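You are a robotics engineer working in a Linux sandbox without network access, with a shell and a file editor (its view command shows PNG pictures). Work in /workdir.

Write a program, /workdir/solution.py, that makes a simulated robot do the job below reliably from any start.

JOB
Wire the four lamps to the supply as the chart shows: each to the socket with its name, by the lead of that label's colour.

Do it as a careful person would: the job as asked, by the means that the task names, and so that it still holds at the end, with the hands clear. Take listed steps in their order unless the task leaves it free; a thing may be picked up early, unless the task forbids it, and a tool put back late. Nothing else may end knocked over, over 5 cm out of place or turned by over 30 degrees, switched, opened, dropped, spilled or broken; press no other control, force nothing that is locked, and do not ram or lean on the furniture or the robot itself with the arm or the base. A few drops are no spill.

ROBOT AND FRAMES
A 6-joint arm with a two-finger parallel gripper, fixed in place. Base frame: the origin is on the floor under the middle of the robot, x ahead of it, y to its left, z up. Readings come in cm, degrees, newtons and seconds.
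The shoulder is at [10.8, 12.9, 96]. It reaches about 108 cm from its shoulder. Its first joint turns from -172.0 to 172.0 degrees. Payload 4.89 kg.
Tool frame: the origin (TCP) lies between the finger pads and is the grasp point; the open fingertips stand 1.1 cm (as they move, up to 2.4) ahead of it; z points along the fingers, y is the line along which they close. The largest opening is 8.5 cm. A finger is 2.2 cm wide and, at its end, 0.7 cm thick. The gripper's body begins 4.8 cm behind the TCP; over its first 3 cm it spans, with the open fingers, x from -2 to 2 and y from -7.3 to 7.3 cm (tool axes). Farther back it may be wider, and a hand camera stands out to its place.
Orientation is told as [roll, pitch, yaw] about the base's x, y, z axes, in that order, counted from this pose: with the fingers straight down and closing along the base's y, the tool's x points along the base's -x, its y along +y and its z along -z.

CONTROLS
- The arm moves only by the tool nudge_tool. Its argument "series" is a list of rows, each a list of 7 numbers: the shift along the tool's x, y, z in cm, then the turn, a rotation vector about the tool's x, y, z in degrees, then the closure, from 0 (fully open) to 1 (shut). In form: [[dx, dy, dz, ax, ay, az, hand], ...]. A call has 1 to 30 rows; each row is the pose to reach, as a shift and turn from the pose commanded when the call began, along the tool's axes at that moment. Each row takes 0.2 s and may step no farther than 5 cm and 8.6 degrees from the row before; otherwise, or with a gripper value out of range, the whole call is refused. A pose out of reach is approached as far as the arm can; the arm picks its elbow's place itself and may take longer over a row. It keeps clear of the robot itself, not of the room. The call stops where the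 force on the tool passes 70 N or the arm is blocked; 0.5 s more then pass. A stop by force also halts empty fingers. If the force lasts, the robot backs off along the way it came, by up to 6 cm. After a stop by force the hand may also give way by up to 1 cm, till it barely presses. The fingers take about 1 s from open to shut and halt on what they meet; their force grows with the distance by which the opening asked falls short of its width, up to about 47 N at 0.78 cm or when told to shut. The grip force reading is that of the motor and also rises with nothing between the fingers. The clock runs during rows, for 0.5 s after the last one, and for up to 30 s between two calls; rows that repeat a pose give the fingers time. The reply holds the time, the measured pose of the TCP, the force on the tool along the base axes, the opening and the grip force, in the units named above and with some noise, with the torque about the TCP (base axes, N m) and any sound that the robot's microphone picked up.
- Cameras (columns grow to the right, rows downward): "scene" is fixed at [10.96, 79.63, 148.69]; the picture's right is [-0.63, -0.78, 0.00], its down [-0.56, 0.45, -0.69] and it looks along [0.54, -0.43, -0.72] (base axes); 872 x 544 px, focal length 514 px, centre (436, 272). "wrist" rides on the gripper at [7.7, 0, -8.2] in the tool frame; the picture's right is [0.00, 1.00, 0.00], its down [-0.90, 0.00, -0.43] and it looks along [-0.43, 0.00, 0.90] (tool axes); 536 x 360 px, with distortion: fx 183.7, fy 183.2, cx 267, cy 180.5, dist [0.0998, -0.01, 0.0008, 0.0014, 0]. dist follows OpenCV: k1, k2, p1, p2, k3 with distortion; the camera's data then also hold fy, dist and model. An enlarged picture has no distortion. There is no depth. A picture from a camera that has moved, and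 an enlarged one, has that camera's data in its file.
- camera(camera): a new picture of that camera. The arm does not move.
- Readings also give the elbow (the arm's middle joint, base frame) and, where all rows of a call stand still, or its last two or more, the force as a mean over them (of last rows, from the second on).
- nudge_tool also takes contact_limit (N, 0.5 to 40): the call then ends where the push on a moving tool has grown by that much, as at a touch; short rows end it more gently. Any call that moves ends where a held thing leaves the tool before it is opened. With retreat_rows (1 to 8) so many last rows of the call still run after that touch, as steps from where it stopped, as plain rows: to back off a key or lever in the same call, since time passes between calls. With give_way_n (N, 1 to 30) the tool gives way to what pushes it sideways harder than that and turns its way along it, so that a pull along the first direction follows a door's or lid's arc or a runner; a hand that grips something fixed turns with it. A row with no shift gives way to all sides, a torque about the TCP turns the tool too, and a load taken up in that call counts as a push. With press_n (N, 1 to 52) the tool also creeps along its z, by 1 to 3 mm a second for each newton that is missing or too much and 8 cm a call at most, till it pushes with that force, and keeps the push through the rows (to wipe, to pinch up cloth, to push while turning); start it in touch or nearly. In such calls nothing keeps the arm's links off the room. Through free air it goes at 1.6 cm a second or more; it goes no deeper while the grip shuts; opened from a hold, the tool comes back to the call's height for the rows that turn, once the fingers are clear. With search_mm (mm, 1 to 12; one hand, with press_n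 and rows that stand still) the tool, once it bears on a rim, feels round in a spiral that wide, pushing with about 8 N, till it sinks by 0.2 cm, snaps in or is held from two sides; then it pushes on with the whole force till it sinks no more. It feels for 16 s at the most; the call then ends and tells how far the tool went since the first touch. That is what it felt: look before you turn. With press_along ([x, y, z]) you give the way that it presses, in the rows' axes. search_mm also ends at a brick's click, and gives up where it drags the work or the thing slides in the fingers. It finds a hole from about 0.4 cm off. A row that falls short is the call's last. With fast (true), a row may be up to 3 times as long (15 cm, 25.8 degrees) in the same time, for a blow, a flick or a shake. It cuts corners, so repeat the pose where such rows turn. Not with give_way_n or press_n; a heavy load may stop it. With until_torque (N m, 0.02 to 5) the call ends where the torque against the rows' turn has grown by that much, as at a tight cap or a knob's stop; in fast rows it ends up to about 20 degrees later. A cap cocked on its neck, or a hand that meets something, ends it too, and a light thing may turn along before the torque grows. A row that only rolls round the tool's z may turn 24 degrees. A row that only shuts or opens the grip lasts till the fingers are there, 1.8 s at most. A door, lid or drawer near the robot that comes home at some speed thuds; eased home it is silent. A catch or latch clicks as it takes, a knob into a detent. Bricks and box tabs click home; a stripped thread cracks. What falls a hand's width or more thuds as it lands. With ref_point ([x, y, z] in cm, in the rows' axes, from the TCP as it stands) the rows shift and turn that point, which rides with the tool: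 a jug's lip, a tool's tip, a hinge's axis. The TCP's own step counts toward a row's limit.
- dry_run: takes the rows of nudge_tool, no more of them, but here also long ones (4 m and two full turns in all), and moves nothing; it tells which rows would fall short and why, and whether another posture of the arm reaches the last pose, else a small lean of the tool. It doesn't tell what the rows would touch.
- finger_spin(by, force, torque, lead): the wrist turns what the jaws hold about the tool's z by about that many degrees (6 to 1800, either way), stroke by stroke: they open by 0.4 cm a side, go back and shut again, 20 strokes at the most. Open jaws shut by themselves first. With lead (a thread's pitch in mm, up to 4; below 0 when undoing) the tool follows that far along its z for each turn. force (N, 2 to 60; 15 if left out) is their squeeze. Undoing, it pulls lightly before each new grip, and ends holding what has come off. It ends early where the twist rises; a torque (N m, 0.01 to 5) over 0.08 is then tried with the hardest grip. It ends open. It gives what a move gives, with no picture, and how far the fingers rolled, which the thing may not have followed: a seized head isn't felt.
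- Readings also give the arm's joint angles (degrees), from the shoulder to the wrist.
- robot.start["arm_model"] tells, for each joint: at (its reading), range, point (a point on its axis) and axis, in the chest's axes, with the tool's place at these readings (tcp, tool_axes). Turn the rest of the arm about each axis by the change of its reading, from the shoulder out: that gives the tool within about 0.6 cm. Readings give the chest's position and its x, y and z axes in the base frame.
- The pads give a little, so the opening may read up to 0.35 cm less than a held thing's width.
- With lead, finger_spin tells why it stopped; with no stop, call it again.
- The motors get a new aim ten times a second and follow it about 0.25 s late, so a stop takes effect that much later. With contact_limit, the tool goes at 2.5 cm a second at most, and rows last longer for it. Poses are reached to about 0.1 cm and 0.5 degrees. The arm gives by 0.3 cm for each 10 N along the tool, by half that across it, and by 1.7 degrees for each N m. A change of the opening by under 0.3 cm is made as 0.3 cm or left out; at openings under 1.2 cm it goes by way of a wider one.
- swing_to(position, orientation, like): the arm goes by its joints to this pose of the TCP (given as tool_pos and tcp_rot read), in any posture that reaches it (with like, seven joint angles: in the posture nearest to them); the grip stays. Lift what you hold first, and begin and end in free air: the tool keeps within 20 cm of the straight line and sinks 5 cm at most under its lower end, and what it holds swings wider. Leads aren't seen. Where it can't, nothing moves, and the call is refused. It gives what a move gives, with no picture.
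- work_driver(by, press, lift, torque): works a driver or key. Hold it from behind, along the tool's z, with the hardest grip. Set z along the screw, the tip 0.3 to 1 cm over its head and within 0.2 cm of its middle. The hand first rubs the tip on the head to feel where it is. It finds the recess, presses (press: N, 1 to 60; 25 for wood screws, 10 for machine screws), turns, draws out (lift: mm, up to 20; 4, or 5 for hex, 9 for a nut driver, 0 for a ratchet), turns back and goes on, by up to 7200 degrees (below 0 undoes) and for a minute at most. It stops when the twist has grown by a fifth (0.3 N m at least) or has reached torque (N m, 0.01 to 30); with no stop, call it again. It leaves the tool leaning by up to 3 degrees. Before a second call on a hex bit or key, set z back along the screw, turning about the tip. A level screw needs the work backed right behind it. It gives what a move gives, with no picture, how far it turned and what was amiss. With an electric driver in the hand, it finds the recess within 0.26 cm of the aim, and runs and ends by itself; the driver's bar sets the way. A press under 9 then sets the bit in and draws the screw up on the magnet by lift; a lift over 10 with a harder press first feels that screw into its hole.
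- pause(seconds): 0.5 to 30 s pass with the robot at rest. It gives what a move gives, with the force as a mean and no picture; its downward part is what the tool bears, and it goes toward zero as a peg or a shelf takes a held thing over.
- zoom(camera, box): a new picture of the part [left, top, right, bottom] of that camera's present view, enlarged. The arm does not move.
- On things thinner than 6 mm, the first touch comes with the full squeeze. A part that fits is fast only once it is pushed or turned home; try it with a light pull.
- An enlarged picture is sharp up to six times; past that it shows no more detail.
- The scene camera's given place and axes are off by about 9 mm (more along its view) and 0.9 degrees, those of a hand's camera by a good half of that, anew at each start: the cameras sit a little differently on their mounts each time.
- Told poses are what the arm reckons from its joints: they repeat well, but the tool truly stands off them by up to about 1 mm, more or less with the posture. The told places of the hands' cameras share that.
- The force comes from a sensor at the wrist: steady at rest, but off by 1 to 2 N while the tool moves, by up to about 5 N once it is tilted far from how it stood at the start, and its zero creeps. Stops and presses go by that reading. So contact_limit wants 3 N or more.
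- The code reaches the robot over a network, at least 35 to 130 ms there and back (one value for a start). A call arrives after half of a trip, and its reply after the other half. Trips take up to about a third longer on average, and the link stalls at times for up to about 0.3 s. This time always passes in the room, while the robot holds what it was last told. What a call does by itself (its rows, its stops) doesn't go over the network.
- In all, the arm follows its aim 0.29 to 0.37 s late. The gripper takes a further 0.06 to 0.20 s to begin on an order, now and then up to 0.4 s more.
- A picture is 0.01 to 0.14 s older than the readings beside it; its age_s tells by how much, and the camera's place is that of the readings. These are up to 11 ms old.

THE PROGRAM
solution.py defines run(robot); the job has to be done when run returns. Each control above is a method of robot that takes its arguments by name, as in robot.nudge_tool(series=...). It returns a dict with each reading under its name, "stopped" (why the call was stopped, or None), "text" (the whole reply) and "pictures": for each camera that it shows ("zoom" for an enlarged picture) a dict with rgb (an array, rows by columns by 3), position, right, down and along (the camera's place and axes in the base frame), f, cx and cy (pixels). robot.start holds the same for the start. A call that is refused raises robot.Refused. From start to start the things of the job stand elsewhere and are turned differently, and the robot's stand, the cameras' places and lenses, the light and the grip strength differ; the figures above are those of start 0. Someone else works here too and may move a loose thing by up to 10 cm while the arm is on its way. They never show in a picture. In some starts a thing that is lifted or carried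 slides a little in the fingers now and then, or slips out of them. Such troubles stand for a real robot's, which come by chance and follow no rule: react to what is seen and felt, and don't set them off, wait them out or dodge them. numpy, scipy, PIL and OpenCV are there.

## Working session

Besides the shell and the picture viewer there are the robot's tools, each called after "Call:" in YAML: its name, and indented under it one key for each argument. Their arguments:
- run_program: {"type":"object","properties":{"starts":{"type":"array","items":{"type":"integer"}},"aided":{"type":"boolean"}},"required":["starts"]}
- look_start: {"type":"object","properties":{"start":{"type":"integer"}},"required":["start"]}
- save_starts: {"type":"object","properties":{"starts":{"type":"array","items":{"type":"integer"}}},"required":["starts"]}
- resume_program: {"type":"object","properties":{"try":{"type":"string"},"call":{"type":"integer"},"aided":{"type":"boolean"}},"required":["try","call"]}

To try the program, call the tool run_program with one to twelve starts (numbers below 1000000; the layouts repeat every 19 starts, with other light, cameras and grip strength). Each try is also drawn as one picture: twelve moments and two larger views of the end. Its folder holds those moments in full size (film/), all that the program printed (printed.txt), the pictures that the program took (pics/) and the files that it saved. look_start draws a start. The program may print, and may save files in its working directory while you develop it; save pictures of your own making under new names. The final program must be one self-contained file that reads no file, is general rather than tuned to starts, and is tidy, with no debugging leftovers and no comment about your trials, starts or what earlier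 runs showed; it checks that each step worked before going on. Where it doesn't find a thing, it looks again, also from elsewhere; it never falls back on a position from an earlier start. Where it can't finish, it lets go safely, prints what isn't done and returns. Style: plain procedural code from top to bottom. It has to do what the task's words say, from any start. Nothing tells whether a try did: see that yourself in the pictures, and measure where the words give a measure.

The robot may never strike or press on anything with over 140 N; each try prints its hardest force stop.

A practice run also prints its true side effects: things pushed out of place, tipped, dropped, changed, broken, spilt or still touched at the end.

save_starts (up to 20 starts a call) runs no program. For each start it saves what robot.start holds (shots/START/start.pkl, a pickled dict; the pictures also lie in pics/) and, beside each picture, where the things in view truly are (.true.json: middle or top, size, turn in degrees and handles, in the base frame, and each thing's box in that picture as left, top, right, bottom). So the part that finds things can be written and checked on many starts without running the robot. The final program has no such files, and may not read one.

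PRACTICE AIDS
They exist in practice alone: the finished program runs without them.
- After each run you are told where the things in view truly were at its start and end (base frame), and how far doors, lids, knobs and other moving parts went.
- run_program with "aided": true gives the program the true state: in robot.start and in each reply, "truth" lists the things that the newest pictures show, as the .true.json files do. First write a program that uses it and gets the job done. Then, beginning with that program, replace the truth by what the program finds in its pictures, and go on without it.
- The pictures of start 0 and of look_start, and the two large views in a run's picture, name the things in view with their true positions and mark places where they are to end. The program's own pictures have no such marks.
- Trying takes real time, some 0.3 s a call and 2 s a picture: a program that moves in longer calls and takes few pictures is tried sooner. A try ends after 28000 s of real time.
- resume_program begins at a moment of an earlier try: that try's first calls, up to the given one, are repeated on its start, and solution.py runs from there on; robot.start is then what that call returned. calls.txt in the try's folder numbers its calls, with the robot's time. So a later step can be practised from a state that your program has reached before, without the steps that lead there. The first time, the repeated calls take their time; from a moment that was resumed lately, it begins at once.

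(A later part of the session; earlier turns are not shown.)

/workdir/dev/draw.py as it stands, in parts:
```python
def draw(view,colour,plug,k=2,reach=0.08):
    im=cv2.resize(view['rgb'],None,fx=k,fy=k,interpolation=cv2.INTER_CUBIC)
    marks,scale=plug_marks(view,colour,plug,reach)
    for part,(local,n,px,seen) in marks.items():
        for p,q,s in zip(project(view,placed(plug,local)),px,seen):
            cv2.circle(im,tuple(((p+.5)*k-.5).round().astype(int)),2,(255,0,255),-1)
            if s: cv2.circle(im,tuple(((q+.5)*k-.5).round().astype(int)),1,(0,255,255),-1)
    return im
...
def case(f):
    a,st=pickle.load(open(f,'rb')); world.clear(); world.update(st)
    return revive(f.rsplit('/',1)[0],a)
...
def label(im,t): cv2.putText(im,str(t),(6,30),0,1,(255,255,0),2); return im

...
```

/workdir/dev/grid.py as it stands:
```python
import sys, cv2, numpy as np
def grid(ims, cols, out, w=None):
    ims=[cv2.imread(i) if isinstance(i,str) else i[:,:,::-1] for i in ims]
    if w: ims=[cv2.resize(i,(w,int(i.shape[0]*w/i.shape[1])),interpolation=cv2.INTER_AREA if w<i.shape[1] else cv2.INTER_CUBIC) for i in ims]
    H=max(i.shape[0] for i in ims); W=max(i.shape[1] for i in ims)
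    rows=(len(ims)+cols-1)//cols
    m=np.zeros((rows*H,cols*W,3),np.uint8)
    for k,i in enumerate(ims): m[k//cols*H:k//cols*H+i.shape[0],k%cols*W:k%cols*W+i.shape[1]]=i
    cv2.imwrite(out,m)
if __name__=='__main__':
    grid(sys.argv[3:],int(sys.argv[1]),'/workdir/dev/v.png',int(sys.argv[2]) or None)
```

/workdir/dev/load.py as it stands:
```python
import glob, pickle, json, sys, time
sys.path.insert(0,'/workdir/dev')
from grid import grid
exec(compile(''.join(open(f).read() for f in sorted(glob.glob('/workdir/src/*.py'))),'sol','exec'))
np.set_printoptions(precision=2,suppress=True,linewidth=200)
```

View /workdir/runs/013_start4/film.png

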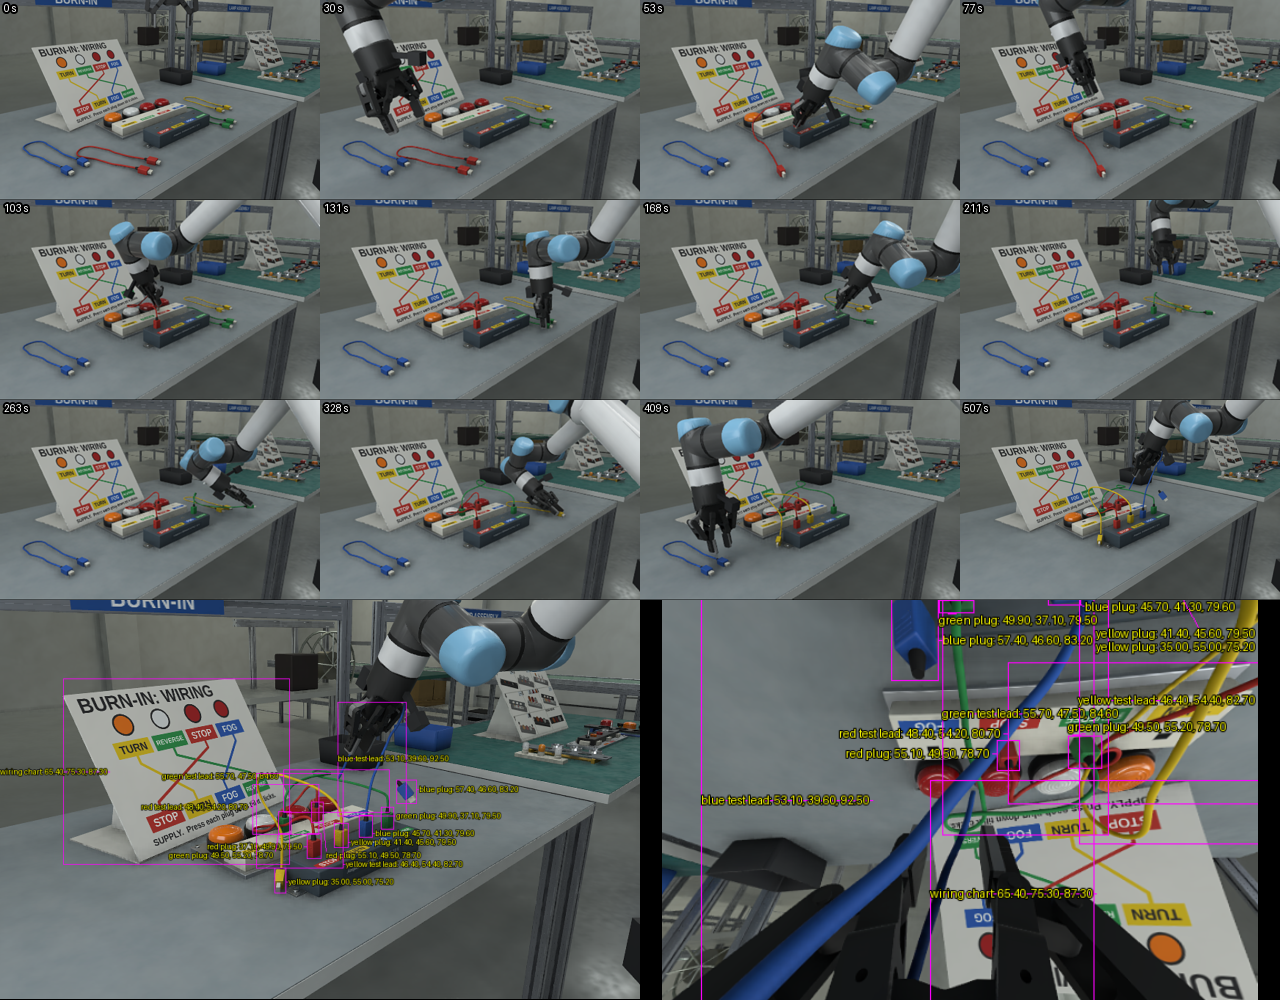

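```bash
cd /workdir; grep -v "  step \|line_up\|  fit " runs/013_start4/printed.txt | cut -c1-190
```

```text
[  13   18.5] calibrate -> 0.20 [ 0.31  0.11  0.48 -0.42  0.18 -0.69] [(array([50.44, 50.3 , 77.52]), np.float64(-45.16)), (array([41.3 , 41.22, 78.31]), np.float64(-45.2))] (2.4s)
[  13   18.5] connect ======= supply red
[  16   22.9] survey -> [[-19.2, -8.6], [-23.6, -10.3]] 
[  22   29.5] plug_in -> [-19.15  -8.74   0.66] head 20 down 0 roll 1 | err [0.05 0.05 0.07] tilt 90 (1.0s)
[  22   29.5] choose_grasp -> fit True cost 0.0 w 1.8 open 3.4 held [-0.56 -0.    2.23] a 60.0 yaw 0.0 gap 0.30 
[  27   37.5] take -> True width 1.79 
[  29   38.8] pose_in_hand -> [-0.53  0.04  2.22] a 60.3 yaw -0.1 gap 0.31 borne 5.0 touch False est tilt 89.2 | err [0.03 0.06 0.1 ] tilt 90 
[  32   45.0] socket_shift -> [-0.04 -0.08 -0.01] 
[  33   45.0] pose_in_hand -> [-0.54  0.03  2.22] a 60.2 yaw -0.2 gap 0.31 borne 4.7 touch False est tilt 0.4 | err [ 0.02 -0.01  0.08] tilt 2 
[  40   53.4]   ! nudge_tool None snap F [-0.7, -1.4, 8.9] w 1.79
[  41   55.8] press -> True 0.04 
[  43   58.7] connect -> ======= supply red True (2.8s)
[  43   58.7] connect ======= lamp red
[  46   61.0] survey -> [[-21.6, 29.4], [-18.3, 11.4], [-24.7, -10.4]] 
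[  52   67.4] plug_in -> None 
[  58   73.1] plug_in -> None (1.8s)
[  64   81.7] plug_in -> [-24.53 -10.4    0.81] head -19 down 1 roll 89 | err [0.11 0.03 0.02] tilt 90 (1.0s)
[  64   81.7] choose_grasp -> fit True cost 0.5 w 1.4 open 3.0 held [-0.37 -0.    2.12] a 60.0 yaw -0.0 gap 0.30 
[  69   90.8] take -> True width 1.41 
[  71   92.1] pose_in_hand -> [-0.34  0.04  2.12] a 60.2 yaw 0.3 gap 0.32 borne 4.9 touch False est tilt 89.5 | err [0.05 0.1  0.08] tilt 90 
[  74   99.2] socket_shift -> [-0.09  0.03  0.02] 
[  75   99.2] pose_in_hand -> [-0.42  0.02  2.19] a 59.8 yaw -0.2 gap 0.33 borne 4.4 touch False est tilt 0.6 | err [0.09 0.   0.11] tilt 1 
[  84  110.4]   ! nudge_tool None snap F [-0.8, 0.0, 18.3] w 1.41
[  85  112.8] press -> True -0.04 
[  87  115.7] connect -> ======= lamp red True (5.4s)
[  87  115.7] connect ======= supply green
[  90  119.4] survey -> [[20.0, -8.3], [15.3, -9.6]] 
[  94  124.2] plug_in -> [15.34 -9.54  0.62] head 15 down 0 roll 0 | err [0.09 0.06 0.03] tilt 90 (1.2s)
[  94  124.2] choose_grasp -> fit False cost 0.0 w 1.8 open 3.4 held [0.16 0.   2.01] a 10.0 yaw 0.0 gap 0.30 
[  99  132.5] take -> True width 1.79 
[ 100  133.8] resting_place -> [31.   -7.    0.73] head 60 down 0 roll 0 
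[ 110  149.7] plug_in -> [30.97 -6.89  0.72] head 62 down 2 roll 5 | err [0.11 0.04 0.13] tilt 90 (1.3s)
[ 110  149.7] choose_grasp -> fit True cost 0.1 w 1.8 open 3.4 held [-0.6   0.    2.26] a 60.0 yaw 0.0 gap 0.30 
[ 115  159.7] take -> True width 1.79 
[ 117  161.0] pose_in_hand -> [-0.61  0.03  2.22] a 59.3 yaw -0.2 gap 0.25 borne 4.9 touch False est tilt 89.4 | err [0.13 0.02 0.13] tilt 90 
[ 120  167.6] socket_shift -> [-0.03 -0.04  0.01] 
[ 121  167.6] pose_in_hand -> [-0.64  0.03  2.26] a 58.5 yaw -0.4 gap 0.24 borne 4.7 touch False est tilt 0.8 | err [0.08 0.05 0.02] tilt 1 
[ 130  178.2]   ! nudge_tool None snap F [-0.4, -0.1, 10.5] w 1.79
[ 131  180.6] press -> True -0.05 
[ 133  183.5] connect -> ======= supply green True (5.9s)
[ 133  183.5] connect ======= lamp green
[ 136  185.8] survey -> [[19.4, -8.6]] 
[ 140  190.6] plug_in -> [19.46 -8.64  0.56] head 24 down 0 roll 0 | err [ 0.12 -0.05 -0.04] tilt 90 (1.1s)
[ 140  190.6] choose_grasp -> fit False cost 0.0 w 1.8 open 3.4 held [0.16 0.   2.02] a 10.0 yaw 0.0 gap 0.30 
[ 145  198.9] take -> True width 1.79 
[ 146  200.2] resting_place -> [33.   -9.    0.73] head 45 down 0 roll 0 
[ 156  215.5] plug_in -> [32.92 -8.95  0.92] head 49 down 4 roll 61 | err [0.14 0.02 0.23] tilt 86 (1.5s)
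[ 156  215.5] choose_grasp -> fit True cost 2.6 w 1.4 open 3.0 held [-0.24  0.    2.05] a 60.0 yaw -0.0 gap 0.30 
[ 161  225.4] take -> False width 1.79 
[ 169  235.9] plug_in -> [32.85 -8.95  0.83] head 49 down 4 roll 61 | err [0.08 0.02 0.14] tilt 86 (1.6s)
[ 169  235.9] choose_grasp -> fit True cost 3.6 w 1.4 open 3.0 held [-0.13  0.    2.19] a 48.0 yaw 0.0 gap 0.30 
[ 171  241.3] take -> False width 2.94 
[ 179  251.8] plug_in -> [32.89 -8.92  0.86] head 50 down 5 roll 13 | err [0.11 0.05 0.17] tilt 86 (1.6s)
[ 179  251.8] choose_grasp -> fit True cost 0.7 w 1.8 open 3.4 held [-0.73  0.    2.33] a 60.0 yaw 0.0 gap 0.30 
[ 184  261.8] take -> True width 1.79 
[ 186  263.1] pose_in_hand -> [-0.68  0.04  2.39] a 56.2 yaw 0.1 gap 0.27 borne 4.9 touch False est tilt 88.5 | err [0.02 0.04 0.12] tilt 89 
[ 189  270.3] socket_shift -> [-0.09 -0.04 -0.03] 
[ 190  270.3] pose_in_hand -> [-0.69  0.04  2.4 ] a 55.1 yaw -0.2 gap 0.25 borne 4.9 touch False est tilt 1.1 | err [0.06 0.02 0.05] tilt 1 
[ 200  282.4]   ! nudge_tool None snap F [-0.8, -1.9, 13.6] w 1.79
[ 201  284.8] press -> True 0.01 
[ 203  287.8] connect -> ======= lamp green True (10.3s)
[ 203  287.8] connect ======= supply yellow
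[ 206  290.1] survey -> [[27.6, 0.9], [32.4, 0.4]] 
[ 212  297.0] plug_in -> [27.53  1.    0.62] head -6 down 0 roll 0 | err [0.09 0.16 0.02] tilt 90 (1.6s)
[ 212  297.0] choose_grasp -> fit False cost 0.0 w 1.8 open 3.4 held [ 0.16 -0.    2.01] a 10.0 yaw -0.0 gap 0.30 
[ 217  305.7] take -> True width 1.79 
[ 218  307.0] resting_place -> [29.   -7.    0.73] head 0 down -0 roll 0 (1.0s)
[ 228  321.0] plug_in -> [29.02 -6.87  0.55] head 1 down 0 roll 0 | err [ 0.07  0.13 -0.04] tilt 90 (1.4s)
[ 228  321.0] choose_grasp -> fit True cost 0.0 w 1.8 open 3.4 held [-0.53  0.    2.22] a 60.0 yaw 0.0 gap 0.30 
[ 233  329.7] take -> True width 1.79 
[ 235  331.0] pose_in_hand -> [-0.48  0.03  2.19] a 60.5 yaw -0.1 gap 0.31 borne 5.0 touch False est tilt 89.3 | err [0.03 0.03 0.1 ] tilt 90 
[ 238  337.4] socket_shift -> [-0.06 -0.05  0.01] 
[ 239  337.4] pose_in_hand -> [-0.5   0.03  2.19] a 60.4 yaw -0.2 gap 0.30 borne 4.8 touch False est tilt 0.2 | err [ 0.01 -0.01  0.07] tilt 1 
[ 247  346.9]   ! nudge_tool None snap F [-0.1, -0.7, 12.2] w 1.79
[ 248  349.2] press -> True 0.10 
[ 250  352.6] connect -> ======= supply yellow True (6.9s)
[ 250  352.6] connect ======= lamp yellow
[ 253  354.9] survey -> [[30.9, -1.8]] 
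[ 259  361.9] plug_in -> [30.72 -1.78  0.8 ] head 73 down 3 roll 0 | err [0.02 0.05 0.1 ] tilt 87 (1.2s)
[ 259  361.9] choose_grasp -> fit True cost 0.0 w 1.8 open 3.4 held [-0.47  0.    2.18] a 60.0 yaw -0.0 gap 0.30 
[ 264  372.0] take -> True width 1.79 
[ 266  373.3] pose_in_hand -> [-0.57  0.03  2.17] a 60.2 yaw 0.1 gap 0.25 borne 4.9 touch False est tilt 87.0 | err [ 0.09 -0.05  0.16] tilt 88 
[ 269  380.8] socket_shift -> [-0.11 -0.08 -0.01] 
[ 270  380.8] pose_in_hand -> [-0.57  0.03  2.2 ] a 56.3 yaw -0.2 gap 0.19 borne 5.0 touch False est tilt 3.8 | err [-0.01 -0.05  0.08] tilt 4 
[ 277  388.9]   ! nudge_tool None snap F [0.1, -0.3, 8.5] w 1.79
[ 278  391.3] press -> True 0.00 
[ 280  394.2] connect -> ======= lamp yellow True (2.9s)
[ 280  394.2] connect ======= supply blue
[ 281  394.2]   ! nudge_tool None pop, thud F [0.7, 0.5, -0.4] w 3.17
[ 283  396.7] survey -> [[-32.4, 3.6], [-37.1, 2.8]] 
[ 289  405.2] plug_in -> [-32.43   3.38   0.67] head 9 down 0 roll 1 | err [0.1  0.05 0.08] tilt 90 (1.4s)
[ 289  405.2] choose_grasp -> fit False cost 0.0 w 1.8 open 3.4 held [0.16 0.   2.02] a 10.0 yaw 0.0 gap 0.30 
[ 294  414.1] take -> True width 1.79 
[ 295  415.3] resting_place -> [-33.    -7.     0.72] head 0 down -0 roll 0 (1.2s)
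[ 305  429.8] plug_in -> [-33.01  -6.96   0.71] head -2 down 0 roll 0 | err [ 0.12 -0.03  0.12] tilt 90 (1.5s)
[ 305  429.8] choose_grasp -> fit True cost 0.0 w 1.8 open 3.4 held [-0.53  0.    2.22] a 60.0 yaw 0.0 gap 0.30 
[ 310  438.8] take -> True width 1.79 
[ 312  440.0] pose_in_hand -> [-0.51  0.04  2.29] a 60.3 yaw 0.5 gap 0.38 borne 4.9 touch False est tilt 89.5 | err [0.03 0.04 0.1 ] tilt 90 
[ 315  447.1] socket_shift -> [-0.05 -0.06 -0.01] 
[ 316  447.1] pose_in_hand -> [-0.55  0.03  2.34] a 59.2 yaw 0.6 gap 0.38 borne 4.8 touch False est tilt 1.5 | err [ 0.08 -0.01  0.09] tilt 2 
[ 325  457.7]   ! nudge_tool None snap F [0.0, -0.4, 10.3] w 1.79
[ 326  460.1] press -> True 0.02 
[ 328  463.0] connect -> ======= supply blue True (6.8s)
[ 328  463.0] connect ======= lamp blue
[ 331  465.3] survey -> [[-26.4, -0.6]] 
[ 337  472.4] plug_in -> [-26.35  -0.84   0.74] head -71 down 2 roll 1 | err [ 0.16 -0.01  0.15] tilt 88 (1.6s)
[ 337  472.4] choose_grasp -> fit True cost 0.5 w 1.8 open 3.4 held [-0.41  0.    2.29] a 54.0 yaw 0.0 gap 0.30 
[ 342  483.0] take -> True width 1.79 
[ 344  484.2] pose_in_hand -> [-0.37  0.03  2.25] a 54.5 yaw 0.2 gap 0.30 borne 5.0 touch False est tilt 87.1 | err [0.12 0.02 0.17] tilt 88 
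[ 347  491.2] socket_shift -> [-0.05  0.01 -0.03] 
[ 348  491.2] pose_in_hand -> [-0.4   0.03  2.28] a 53.4 yaw 0.5 gap 0.29 borne 4.9 touch False est tilt 1.3 | err [ 0.04 -0.04  0.09] tilt 2 
[ 355  499.3]   ! nudge_tool None snap F [-0.2, -0.1, 7.5] w 1.79
[ 356  501.7] press -> True -0.02 
[ 358  505.2] connect -> ======= lamp blue True (3.4s)
[ 359  505.2]   ! nudge_tool stopped in row 5: the force on the tool passed its limit at 90 N (the readings are from after the stop); the commanded pose is now the measured one pop F [-0.4, 
```

```bash
cd /workdir && ls -la --time-style=full-iso runs/013_start*/calls.txt runs/013_start*/pics/000_scene.png | cut -c30-; ls runs/013_start4/film; nproc; cat > dev/t2.py <<'E'
exec(open('/workdir/dev/load.py').read()); exec(open('dev/draw.py').read())
fs=sorted(glob.glob('runs/013_start4/film/*'))
print([cv2.imread(f).shape for f in fs])
ims=[]
for n in (75,190,270,348):
    v=case(f'runs/013_start4/d{n:04d}_pose_in_hand.pkl')[0]; ims.append(label(v['rgb'],n))
for f in (fs[4],fs[10],fs[11]):
    im=cv2.imread(f)[:,:,::-1]; h,w=im.shape[:2]; ims.append(im[:int(h*.75),int(w*.15):int(w*.8)].copy())
grid(ims,3,'dev/v.png',640)
E
python3 dev/t2.py
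```

```text
87 1970-01-01 00:00:00.000000000 +0000 runs/013_start2/calls.txt
21 1970-01-01 00:00:00.000000000 +0000 runs/013_start2/pics/000_scene.png
93 1970-01-01 00:00:00.000000000 +0000 runs/013_start3/calls.txt
44 1970-01-01 00:00:00.000000000 +0000 runs/013_start3/pics/000_scene.png
47 1970-01-01 00:00:00.000000000 +0000 runs/013_start4/calls.txt
44 1970-01-01 00:00:00.000000000 +0000 runs/013_start4/pics/000_scene.png
93 1970-01-01 00:00:00.000000000 +0000 runs/013_start5/calls.txt
50 1970-01-01 00:00:00.000000000 +0000 runs/013_start5/pics/000_scene.png
00_0s.png
01_30s.png
02_53s.png
03_77s.png
04_103s.png
05_131s.png
06_168s.png
07_211s.png
08_263s.png
09_328s.png
10_409s.png
11_507s.png
2
[(400, 640, 3), (400, 640, 3), (400, 640, 3), (400, 640, 3), (400, 640, 3), (400, 640, 3), (400, 640, 3), (400, 640, 3), (400, 640, 3), (400, 640, 3), (400, 640, 3), (400, 640, 3)]
```

View /workdir/dev/v.png

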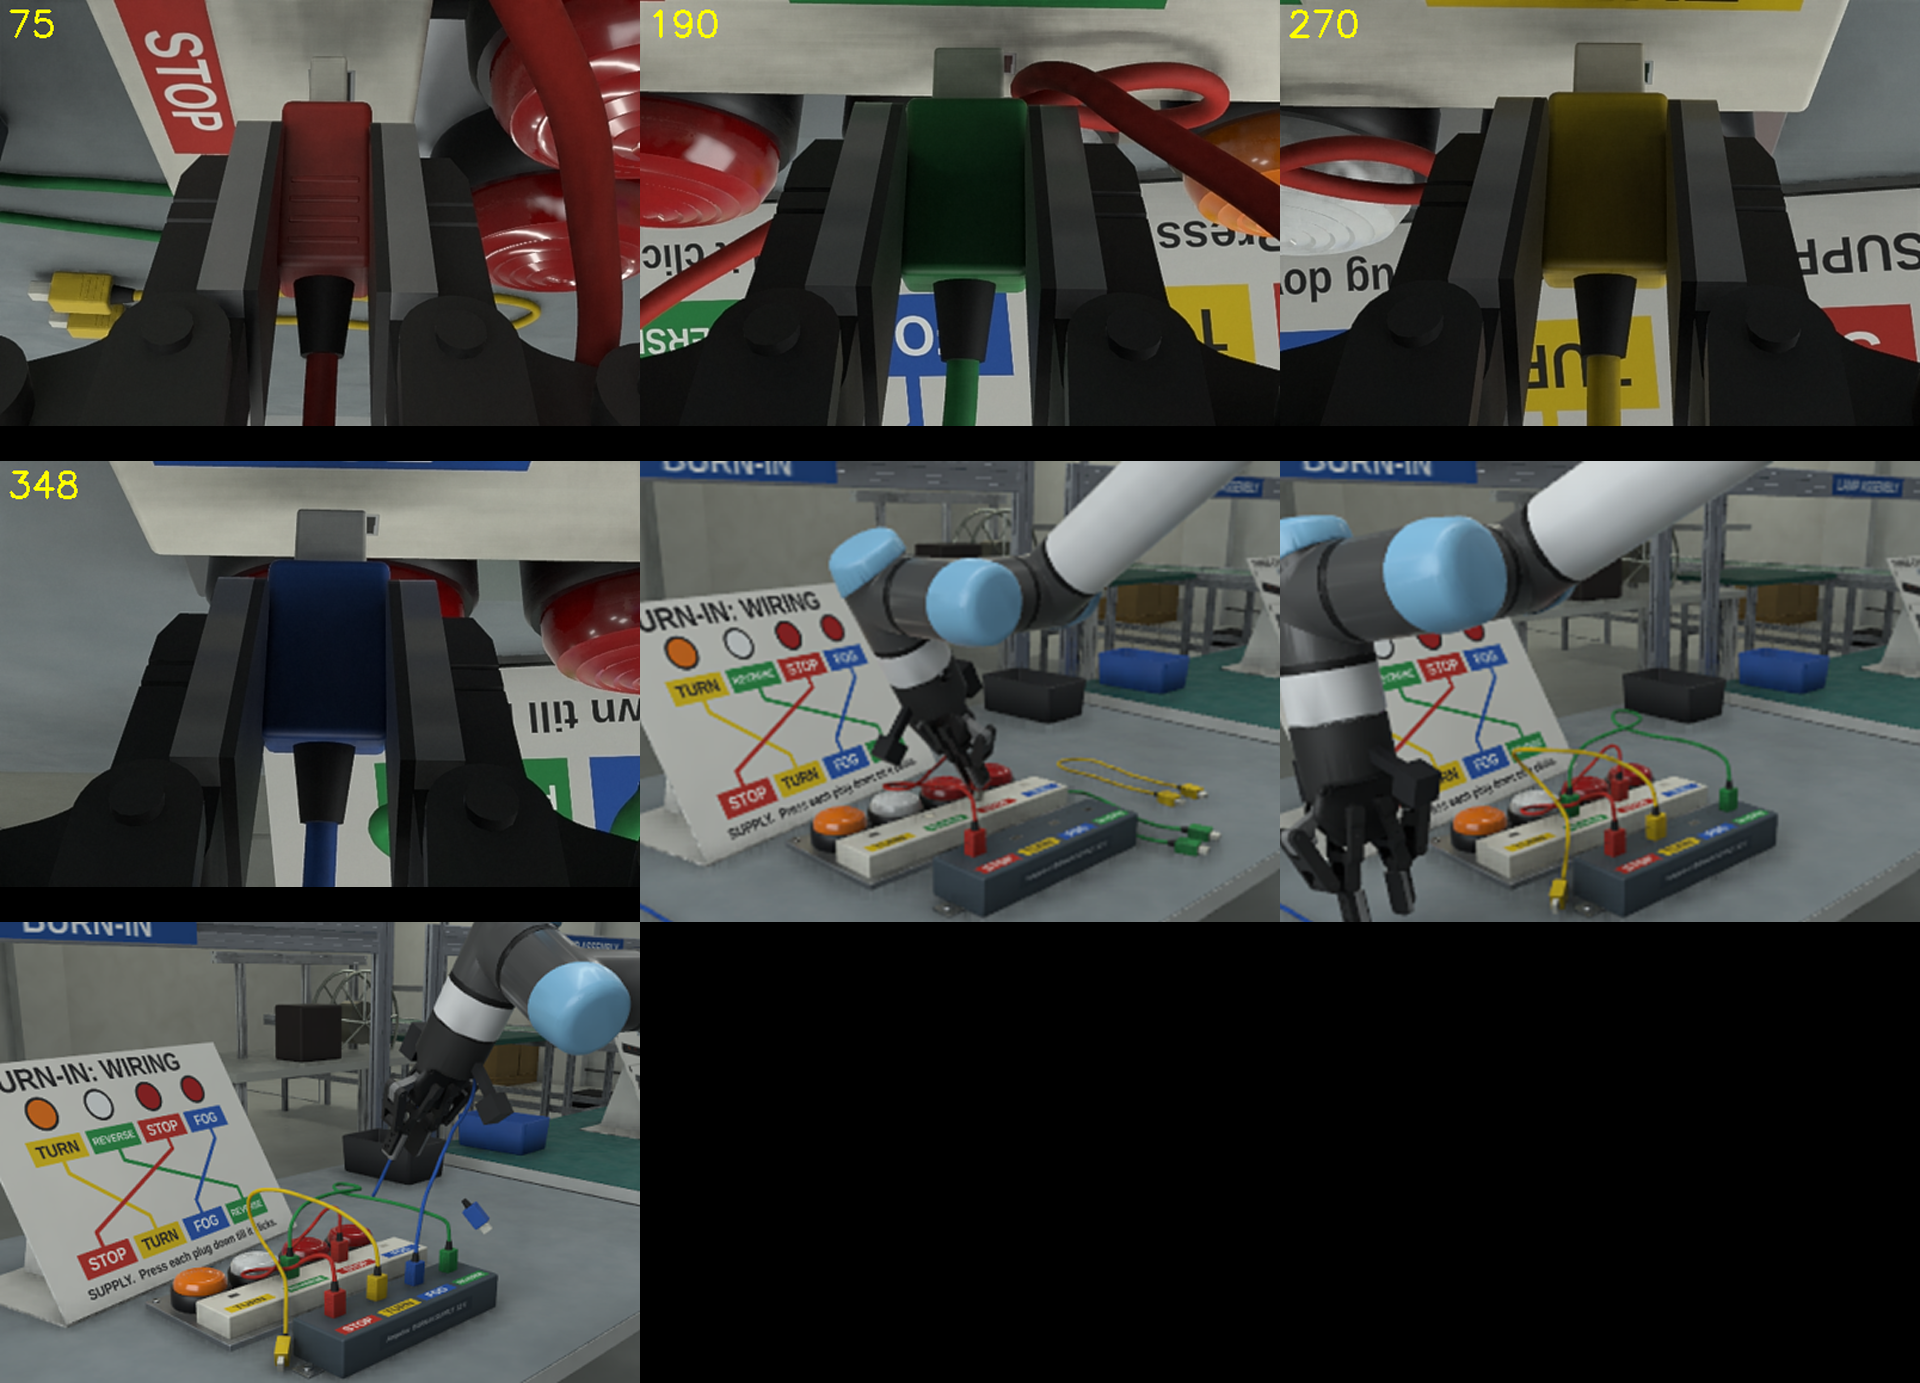

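```bash
cd /workdir && grep -v "  step \|line_up\|  fit \|socket_shift" runs/013_start2/printed.txt | cut -c1-170 | awk 'NR<=150'
```

```text
[  13   19.0] calibrate -> 0.34 [ 0.16  0.62 -0.33  0.1   0.25  0.21] [(array([50.41, 43.27, 77.41]), np.float64(-44.87)), (array([41.3 , 34.13, 78.28]), np.float64(-44.8
[  13   19.0] connect ======= supply red
[  16   24.0] survey -> [[-22.3, 8.6], [-17.6, 8.1]] 
[  22   31.1] plug_in -> [-17.56   8.16   0.66] head -6 down -1 roll 2 | err [0.08 0.03 0.05] tilt 90 
[  22   31.1] choose_grasp -> None 
[  28   37.8] plug_in -> [-22.33   8.62   0.67] head -6 down -0 roll 0 | err [0.12 0.05 0.05] tilt 90 (1.2s)
[  28   37.8] choose_grasp -> fit False cost 0.0 w 1.8 open 3.4 held [0.16 0.   2.02] a 10.0 yaw 0.0 gap 0.30 
[  33   45.9] take -> True width 1.81 
[  34   47.2] resting_place -> [-29.    -7.     0.72] head -15 down -0 roll 0 
[  44   61.9] plug_in -> [-28.95  -6.93   0.63] head -9 down -0 roll 0 | err [0.11 0.11 0.01] tilt 90 (1.2s)
[  44   61.9] choose_grasp -> fit False cost 0.0 w 1.8 open 3.4 held [ 0.16 -0.    2.02] a 10.0 yaw 0.0 gap 0.30 
[  49   70.7] take -> True width 1.81 
[  50   72.0] resting_place -> [-23.    -7.     0.72] head 15 down 0 roll 0 
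[  58   83.9] plug_in -> [-22.94  -6.96   0.68] head 15 down -0 roll 0 | err [0.11 0.03 0.06] tilt 90 
[  58   83.9] choose_grasp -> fit False cost 0.0 w 1.8 open 3.4 held [ 0.16 -0.    2.01] a 10.0 yaw -0.0 gap 0.30 
[  63   91.8] take -> True width 1.81 
[  64   93.1] resting_place -> [-19.    -5.     0.73] head 30 down 0 roll 0 
[  72  104.5] plug_in -> [-18.97  -4.99   0.68] head 31 down -0 roll 1 | err [0.11 0.03 0.06] tilt 90 
[  72  104.5] choose_grasp -> fit False cost 0.0 w 1.8 open 3.4 held [ 0.15 -0.    2.04] a 10.0 yaw 0.0 gap 0.30 
[  77  112.2] take -> True width 1.81 
[  78  113.5] resting_place -> [-17.   -9.    0.7] head 30 down 0 roll 0 
[  86  124.9] plug_in -> [-16.97  -8.98   0.71] head 32 down -0 roll 0 | err [0.07 0.07 0.09] tilt 90 
[  86  124.9] choose_grasp -> fit False cost 0.0 w 1.8 open 3.4 held [ 0.16 -0.    2.02] a 10.0 yaw 0.0 gap 0.30 
[  91  132.9] take -> True width 1.81 
[  92  134.2] resting_place -> [-21.   -11.     0.72] head 15 down -0 roll 0 
[ 100  145.7] plug_in -> [-21.   -10.98   0.69] head 21 down -0 roll 0 | err [0.14 0.05 0.08] tilt 90 (1.1s)
[ 100  145.7] choose_grasp -> fit False cost 0.0 w 1.8 open 3.4 held [0.16 0.   2.02] a 10.0 yaw -0.0 gap 0.30 
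[ 105  154.0] take -> True width 1.81 
[ 106  155.3] resting_place -> [-19.     1.     0.72] head 75 down -0 roll 0 
[ 116  170.5] plug_in -> [-18.94   0.97   0.7 ] head 75 down -0 roll 2 | err [0.13 0.04 0.08] tilt 90 (1.5s)
[ 116  170.5] choose_grasp -> fit False cost 0.0 w 1.8 open 3.4 held [0.15 0.   2.06] a 10.0 yaw 0.0 gap 0.30 
[ 121  180.1] take -> True width 1.81 
[ 122  181.4] resting_place -> [-23.   -1.    0.7] head 60 down 0 roll 0 
[ 132  195.0] plug_in -> [-22.03  -1.33   0.65] head 76 down -0 roll 1 | err [0.08 0.08 0.04] tilt 90 (1.5s)
[ 132  195.0] choose_grasp -> fit False cost 0.0 w 1.8 open 3.4 held [0.15 0.   2.05] a 10.0 yaw -0.0 gap 0.30 
[ 137  204.4] take -> True width 1.81 
[ 138  205.7] resting_place -> [-27.   -3.    0.7] head 60 down 0 roll 0 
[ 148  219.5] plug_in -> [-23.7   -4.84   0.69] head 68 down 0 roll 1 | err [0.04 0.03 0.07] tilt 90 (1.5s)
[ 148  219.5] choose_grasp -> fit False cost 0.0 w 1.8 open 3.4 held [0.15 0.   2.04] a 10.0 yaw 0.0 gap 0.30 
[ 153  228.3] take -> True width 1.81 
[ 154  229.6] resting_place -> [-31.   -1.    0.7] head 75 down 0 roll 0 
[ 164  243.7] plug_in -> [-29.67  -1.46   0.69] head 102 down -0 roll 2 | err [0.08 0.07 0.07] tilt 90 (1.6s)
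[ 164  243.7] choose_grasp -> fit False cost 0.0 w 1.8 open 3.4 held [0.15 0.   2.05] a 10.0 yaw -0.0 gap 0.30 
[ 169  253.7] take -> True width 1.81 
[ 170  255.0] resting_place -> [-33.   -5.    0.7] head 90 down -0 roll 0 
[ 180  269.2] plug_in -> [-31.04  -6.57   0.74] head 72 down 1 roll 3 | err [0.13 0.05 0.12] tilt 90 (1.6s)
[ 180  269.2] choose_grasp -> fit False cost 0.0 w 1.8 open 3.4 held [0.15 0.   2.05] a 10.0 yaw 0.0 gap 0.30 
[ 185  278.2] take -> True width 1.81 
[ 186  279.5] resting_place -> [-33.   -9.    0.7] head 60 down 0 roll 0 
[ 196  293.1] plug_in -> [-32.84  -9.09   0.71] head 57 down 0 roll 1 | err [0.11 0.   0.1 ] tilt 90 (1.1s)
[ 196  293.1] choose_grasp -> fit False cost 0.0 w 1.8 open 3.4 held [0.15 0.   2.03] a 10.0 yaw -0.0 gap 0.30 
[ 201  301.5] take -> True width 1.81 
[ 202  303.0] resting_place -> [-37.    -7.     0.71] head 60 down 0 roll 0 
[ 206  309.8] connect -> ======= supply red False (30.8s)
[ 206  309.8] connect ======= lamp red
[ 209  313.1] survey -> [[-17.0, 6.5], [-34.9, -10.0]] 
[ 215  319.9] plug_in -> [-16.8    6.59   0.68] head 88 down -0 roll 1 | err [0.06 0.09 0.07] tilt 90 (1.8s)
[ 215  319.9] choose_grasp -> fit True cost 1.8 w 1.8 open 3.4 held [-0.55 -0.    2.23] a 60.0 yaw -0.0 gap 0.30 
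[ 220  330.6] take -> True width 1.81 
[ 222  331.9] pose_in_hand -> [-0.58  0.02  2.17] a 59.6 yaw 0.3 gap 0.23 borne 5.0 touch False est tilt 90.0 | err [-0.    0.04  0.02] tilt 90 
[ 226  339.4] pose_in_hand -> [-0.6   0.01  2.2 ] a 58.6 yaw -0.1 gap 0.22 borne 4.8 touch False est tilt 1.2 | err [0.07 0.07 0.08] tilt 1 
[ 237  353.1]   ! nudge_tool None snap F [0.2, 0.8, 28.6] w 1.81
[ 238  355.5] press -> True -0.02 
[ 240  359.0] connect -> ======= lamp red True (3.5s)
[ 240  359.0] connect ======= supply green
[ 243  361.5] survey -> [[21.2, -4.2], [17.0, -6.6]] 
[ 247  366.4] plug_in -> [16.89 -6.47  0.76] head 30 down -1 roll 1 | err [-0.02  0.11  0.14] tilt 90 (1.2s)
[ 247  366.4] choose_grasp -> fit False cost 0.0 w 1.8 open 3.4 held [0.15 0.   2.05] a 10.0 yaw -0.0 gap 0.30 
[ 252  375.5] take -> True width 1.81 
[ 253  376.8] resting_place -> [31.  -7.   0.7] head 60 down 0 roll 0 
[ 263  392.5] plug_in -> [30.9  -6.93  0.64] head 56 down -3 roll 8 | err [0.06 0.03 0.02] tilt 90 (1.6s)
[ 263  392.5] choose_grasp -> fit True cost 0.9 w 1.8 open 3.4 held [-0.76  0.    2.35] a 60.0 yaw -0.0 gap 0.30 
[ 268  403.3] take -> True width 1.84 
[ 270  404.6] pose_in_hand -> [-0.81  0.02  2.35] a 61.9 yaw 0.2 gap 0.33 borne 4.9 touch False est tilt 90.1 | err [ 0.05  0.04 -0.02] tilt 90 
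[ 275  415.3] pose_in_hand -> [-0.83  0.    2.24] a 58.8 yaw -0.3 gap 0.14 borne 2.0 touch False est tilt 3.3 | err [0.04 0.21 0.23] tilt 23 
[ 281  424.1] press -> False 1.06 
[ 285  426.6] pose_in_hand -> [-0.9   0.03  2.34] a 56.3 yaw -0.3 gap 0.12 borne 2.0 touch True est tilt 2.5 | err [0.04 0.04 0.16] tilt 20 
[ 289  432.6] press -> False 1.03 
[ 293  435.1] pose_in_hand -> [-0.94  0.03  2.39] a 54.6 yaw -0.1 gap 0.09 borne 2.0 touch True est tilt 2.0 | err [0.09 0.03 0.1 ] tilt 18 
[ 300  445.4] press -> False 1.03 
[ 304  447.8] pose_in_hand -> [-0.96  0.01  2.47] a 48.0 yaw -0.3 gap -0.05 borne 3.0 touch True est tilt 6.6 | err [ 0.01 -0.08  0.04] tilt 16 
[ 305  450.9] resting_place -> [31.  -1.   0.7] head 90 down -0 roll 0 
[ 308  459.8]   ! nudge_tool stopped in row 5: the force on the tool changed by as much as was asked; the commanded pose now lies on the row's line, as far along as the t
[ 316  473.6] plug_in -> [30.48 -2.15  0.7 ] head 76 down -1 roll 7 | err [ 0.05  0.01 -0.02] tilt 90 (1.3s)
[ 316  473.6] choose_grasp -> fit True cost 0.4 w 1.8 open 3.4 held [-0.67  0.    2.29] a 60.0 yaw 0.0 gap 0.30 
[ 321  484.0] take -> True width 1.81 
[ 323  485.3] pose_in_hand -> [-0.66  0.02  2.22] a 61.2 yaw -0.1 gap 0.26 borne 4.9 touch False est tilt 89.9 | err [ 0.06  0.   -0.  ] tilt 90 
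[ 328  496.2] pose_in_hand -> [-0.65  0.01  2.18] a 60.9 yaw -0.7 gap 0.24 borne 4.7 touch False est tilt 0.6 | err [ 0.1  -0.01  0.06] tilt 0 
[ 335  505.9] press -> False 1.00 
[ 339  508.4] pose_in_hand -> [-0.66  0.01  2.19] a 60.7 yaw -0.7 gap 0.23 borne 4.7 touch True est tilt 0.6 | err [ 0.02 -0.03  0.05] tilt 0 
[ 346  518.5] press -> False 0.99 
[ 350  520.9] pose_in_hand -> [-0.65  0.02  2.17] a 60.7 yaw -0.6 gap 0.21 borne 4.5 touch True est tilt 0.1 | err [ 0.04 -0.04  0.09] tilt 0 
[ 355  528.3] press -> False 1.00 
[ 359  530.8] pose_in_hand -> [-0.66  0.01  2.17] a 60.6 yaw -0.6 gap 0.21 borne 4.6 touch True est tilt 0.2 | err [0.01 0.01 0.1 ] tilt 0 
[ 365  539.5] press -> False 0.96 
[ 369  542.0] pose_in_hand -> [-0.59  0.01  2.06] a 61.6 yaw -0.6 gap 0.17 borne 4.0 touch True est tilt 0.7 | err [0.02 0.14 0.16] tilt 0 
[ 374  549.6] press -> False 1.04 
[ 378  552.1] pose_in_hand -> [-0.64  0.01  2.13] a 61.0 yaw -0.5 gap 0.19 borne 4.7 touch True est tilt 0.8 | err [0.05 0.07 0.03] tilt 1 
[ 383  559.2] press -> False 1.02 
[ 387  561.6] pose_in_hand -> [-0.69  0.01  2.19] a 60.5 yaw -0.5 gap 0.21 borne 4.6 touch True est tilt 0.8 | err [ 0.02 -0.    0.06] tilt 1 
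[ 396  573.5]   ! nudge_tool None snap F [-2.0, 0.1, 16.5] w 1.81
[ 397  575.9] press -> True 0.00 
[ 399  578.7] connect -> ======= supply green True (17.9s)
[ 399  578.7] connect ======= lamp green
[ 402  584.7] survey -> [[18.3, -9.1]] 
[ 406  589.7] plug_in -> [17.94 -9.    1.22] head 80 down 16 roll 89 | err [-0.02  0.06  0.1 ] tilt 73 
[ 406  589.7] choose_grasp -> fit True cost 0.6 w 1.4 open 3.0 held [-0.04  0.    1.94] a 60.0 yaw 0.0 gap 0.30 
[ 411  599.7] take -> True width 1.4 
[ 413  601.0] pose_in_hand -> [-0.05  0.02  1.92] a 61.5 yaw -0.0 gap 0.30 borne 4.7 touch False est tilt 72.2 | err [0.03 0.01 0.  ] tilt 73 
[ 418  610.3] pose_in_hand -> [-0.05  0.01  2.03] a 70.5 yaw -0.2 gap 0.54 borne 2.5 touch False est tilt 9.0 | err [0.31 0.05 0.32] tilt 8 
[ 425  620.6] press -> False 1.16 
[ 429  623.0] pose_in_hand -> [-0.13  0.01  2.25] a 66.2 yaw -0.1 gap 0.63 borne 2.8 touch True est tilt 4.3 | err [0.53 0.04 0.02] tilt 17 
[ 435  632.0] press -> False 1.00 
[ 439  634.5] pose_in_hand -> [-0.1  -0.    2.21] a 66.2 yaw -0.5 gap 0.61 borne 3.0 touch True est tilt 0.7 | err [ 0.45 -0.    0.15] tilt 13 
[ 445  643.1] press -> False 1.13 
[ 449  645.6] pose_in_hand -> [-0.28 -0.    2.42] a 66.6 yaw -0.5 gap 0.74 borne 3.2 touch True est tilt 0.5 | err [ 0.72 -0.04 -0.1 ] tilt 13 
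[ 456  655.6] press -> False 1.02 
[ 460  658.1] pose_in_hand -> [-0.3  -0.    2.43] a 66.6 yaw -0.4 gap 0.75 borne 3.2 touch True est tilt 0.5 | err [ 0.69  0.   -0.01] tilt 14 
[ 467  668.2] press -> False 0.97 
[ 471  670.7] pose_in_hand -> [-0.32 -0.    2.4 ] a 67.3 yaw -0.5 gap 0.72 borne 3.4 touch True est tilt 0.7 | err [ 0.83  0.01 -0.01] tilt 14 
[ 478  680.9] press -> False 1.01 
[ 482  683.3] pose_in_hand -> [-0.49  0.    2.46] a 70.8 yaw -0.3 gap 0.81 borne 2.9 touch True est tilt 3.7 | err [0.94 0.1  0.05] tilt 14 
[ 489  693.4] press -> False 0.97 
[ 493  695.8] pose_in_hand -> [-0.49  0.01  2.45] a 70.8 yaw -0.3 gap 0.79 borne 2.0 touch True est tilt 0.3 | err [ 0.87  0.02 -0.07] tilt 18 
[ 500  705.9] press -> False 0.94 
[ 502  708.6] resting_place -> [33.  -5.   1.2] head 105 down -0 roll 90 
[ 504  714.9]   ! nudge_tool stopped in row 4: the arm was blocked (forearm on something outside); the commanded pose is now the measured one None F [-3.4, 0.7, -0.8] w 1
[ 505  717.1]   ! nudge_tool stopped in row 6: the arm was blocked (forearm on something outside); the commanded pose is now the measured one None F [-3.3, 0.6, -1.0] w 1
[ 513  732.3] plug_in -> None 
[ 516  737.3] survey -> [[25.0, -5.0]] 
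[ 522  745.1] plug_in -> [24.58 -4.97  1.11] head 7 down 0 roll 40 | err [0.04 0.08 0.09] tilt 90 (1.2s)
[ 522  745.1] choose_grasp -> fit True cost 2.1 w 1.8 open 3.4 held [-0.52 -0.    2.21] a 60.0 yaw -0.0 gap 0.30 
[ 527  754.0] take -> False width 2.24 
[ 535  764.3] plug_in -> [24.6  -4.95  1.1 ] head 7 down -0 roll 40 | err [0.05 0.09 0.08] tilt 90 (1.0s)
[ 535  764.3] choose_grasp -> fit True cost 3.1 w 1.8 open 3.4 held [-0.34 -0.    2.38] a 48.0 yaw -0.0 gap 0.30 
[ 540  772.7] take -> False width 2.24 
[ 548  782.8] plug_in -> [24.6  -4.97  1.12] head 7 down 0 roll 41 | err [0.05 0.07 0.11] tilt 90 (1.4s)
[ 548  782.8] choose_grasp -> fit True cost 3.3 w 1.8 open 3.4 held [-0.49 -0.    2.19] a 60.0 yaw 0.0 gap 0.30 
[ 553  792.1] take -> False width 2.24 
[ 561  802.6] plug_in -> [25.05 -4.96  1.12] head 12 down 0 roll 41 | err [0.08 0.09 0.11] tilt 90 (1.5s)
[ 561  802.6] choose_grasp -> fit False cost 2.1 w 1.8 open 3.4 held [ 0.15 -0.    2.05] a 10.0 yaw 0.0 gap 0.30 
[ 566  811.7] take -> True width 1.92 
[ 567  813.0] resting_place -> [33.  -9.   0.7] head 45 down 0 roll 0 
[ 569  815.5]   ! nudge_tool stopped in row 5: the force on the tool changed by as much as was asked; the commanded pose now lies on the row's line, as far along as the t
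[ 577  828.3] plug_in -> [33.02 -8.5   1.05] head 34 down -0 roll 34 | err [-0.01  0.1   0.03] tilt 90 (1.2s)
[ 577  828.3] choose_grasp -> fit True cost 2.1 w 1.8 open 3.4 held [-0.32 -0.    2.1 ] a 60.0 yaw 0.0 gap 0.30 
[ 582  837.8] take -> False width 2.24 
[ 590  848.8] plug_in -> [32.98 -8.53  1.08] head 33 down -0 roll 33 | err [0.02 0.   0.06] tilt 90 (1.2s)
[ 590  848.8] choose_grasp -> fit True cost 2.3 w 1.8 open 3.4 held [-0.84  0.    2.4 ] a 60.0 yaw 0.0 gap 0.30 
[ 595  858.7] take -> True width 1.89 
```

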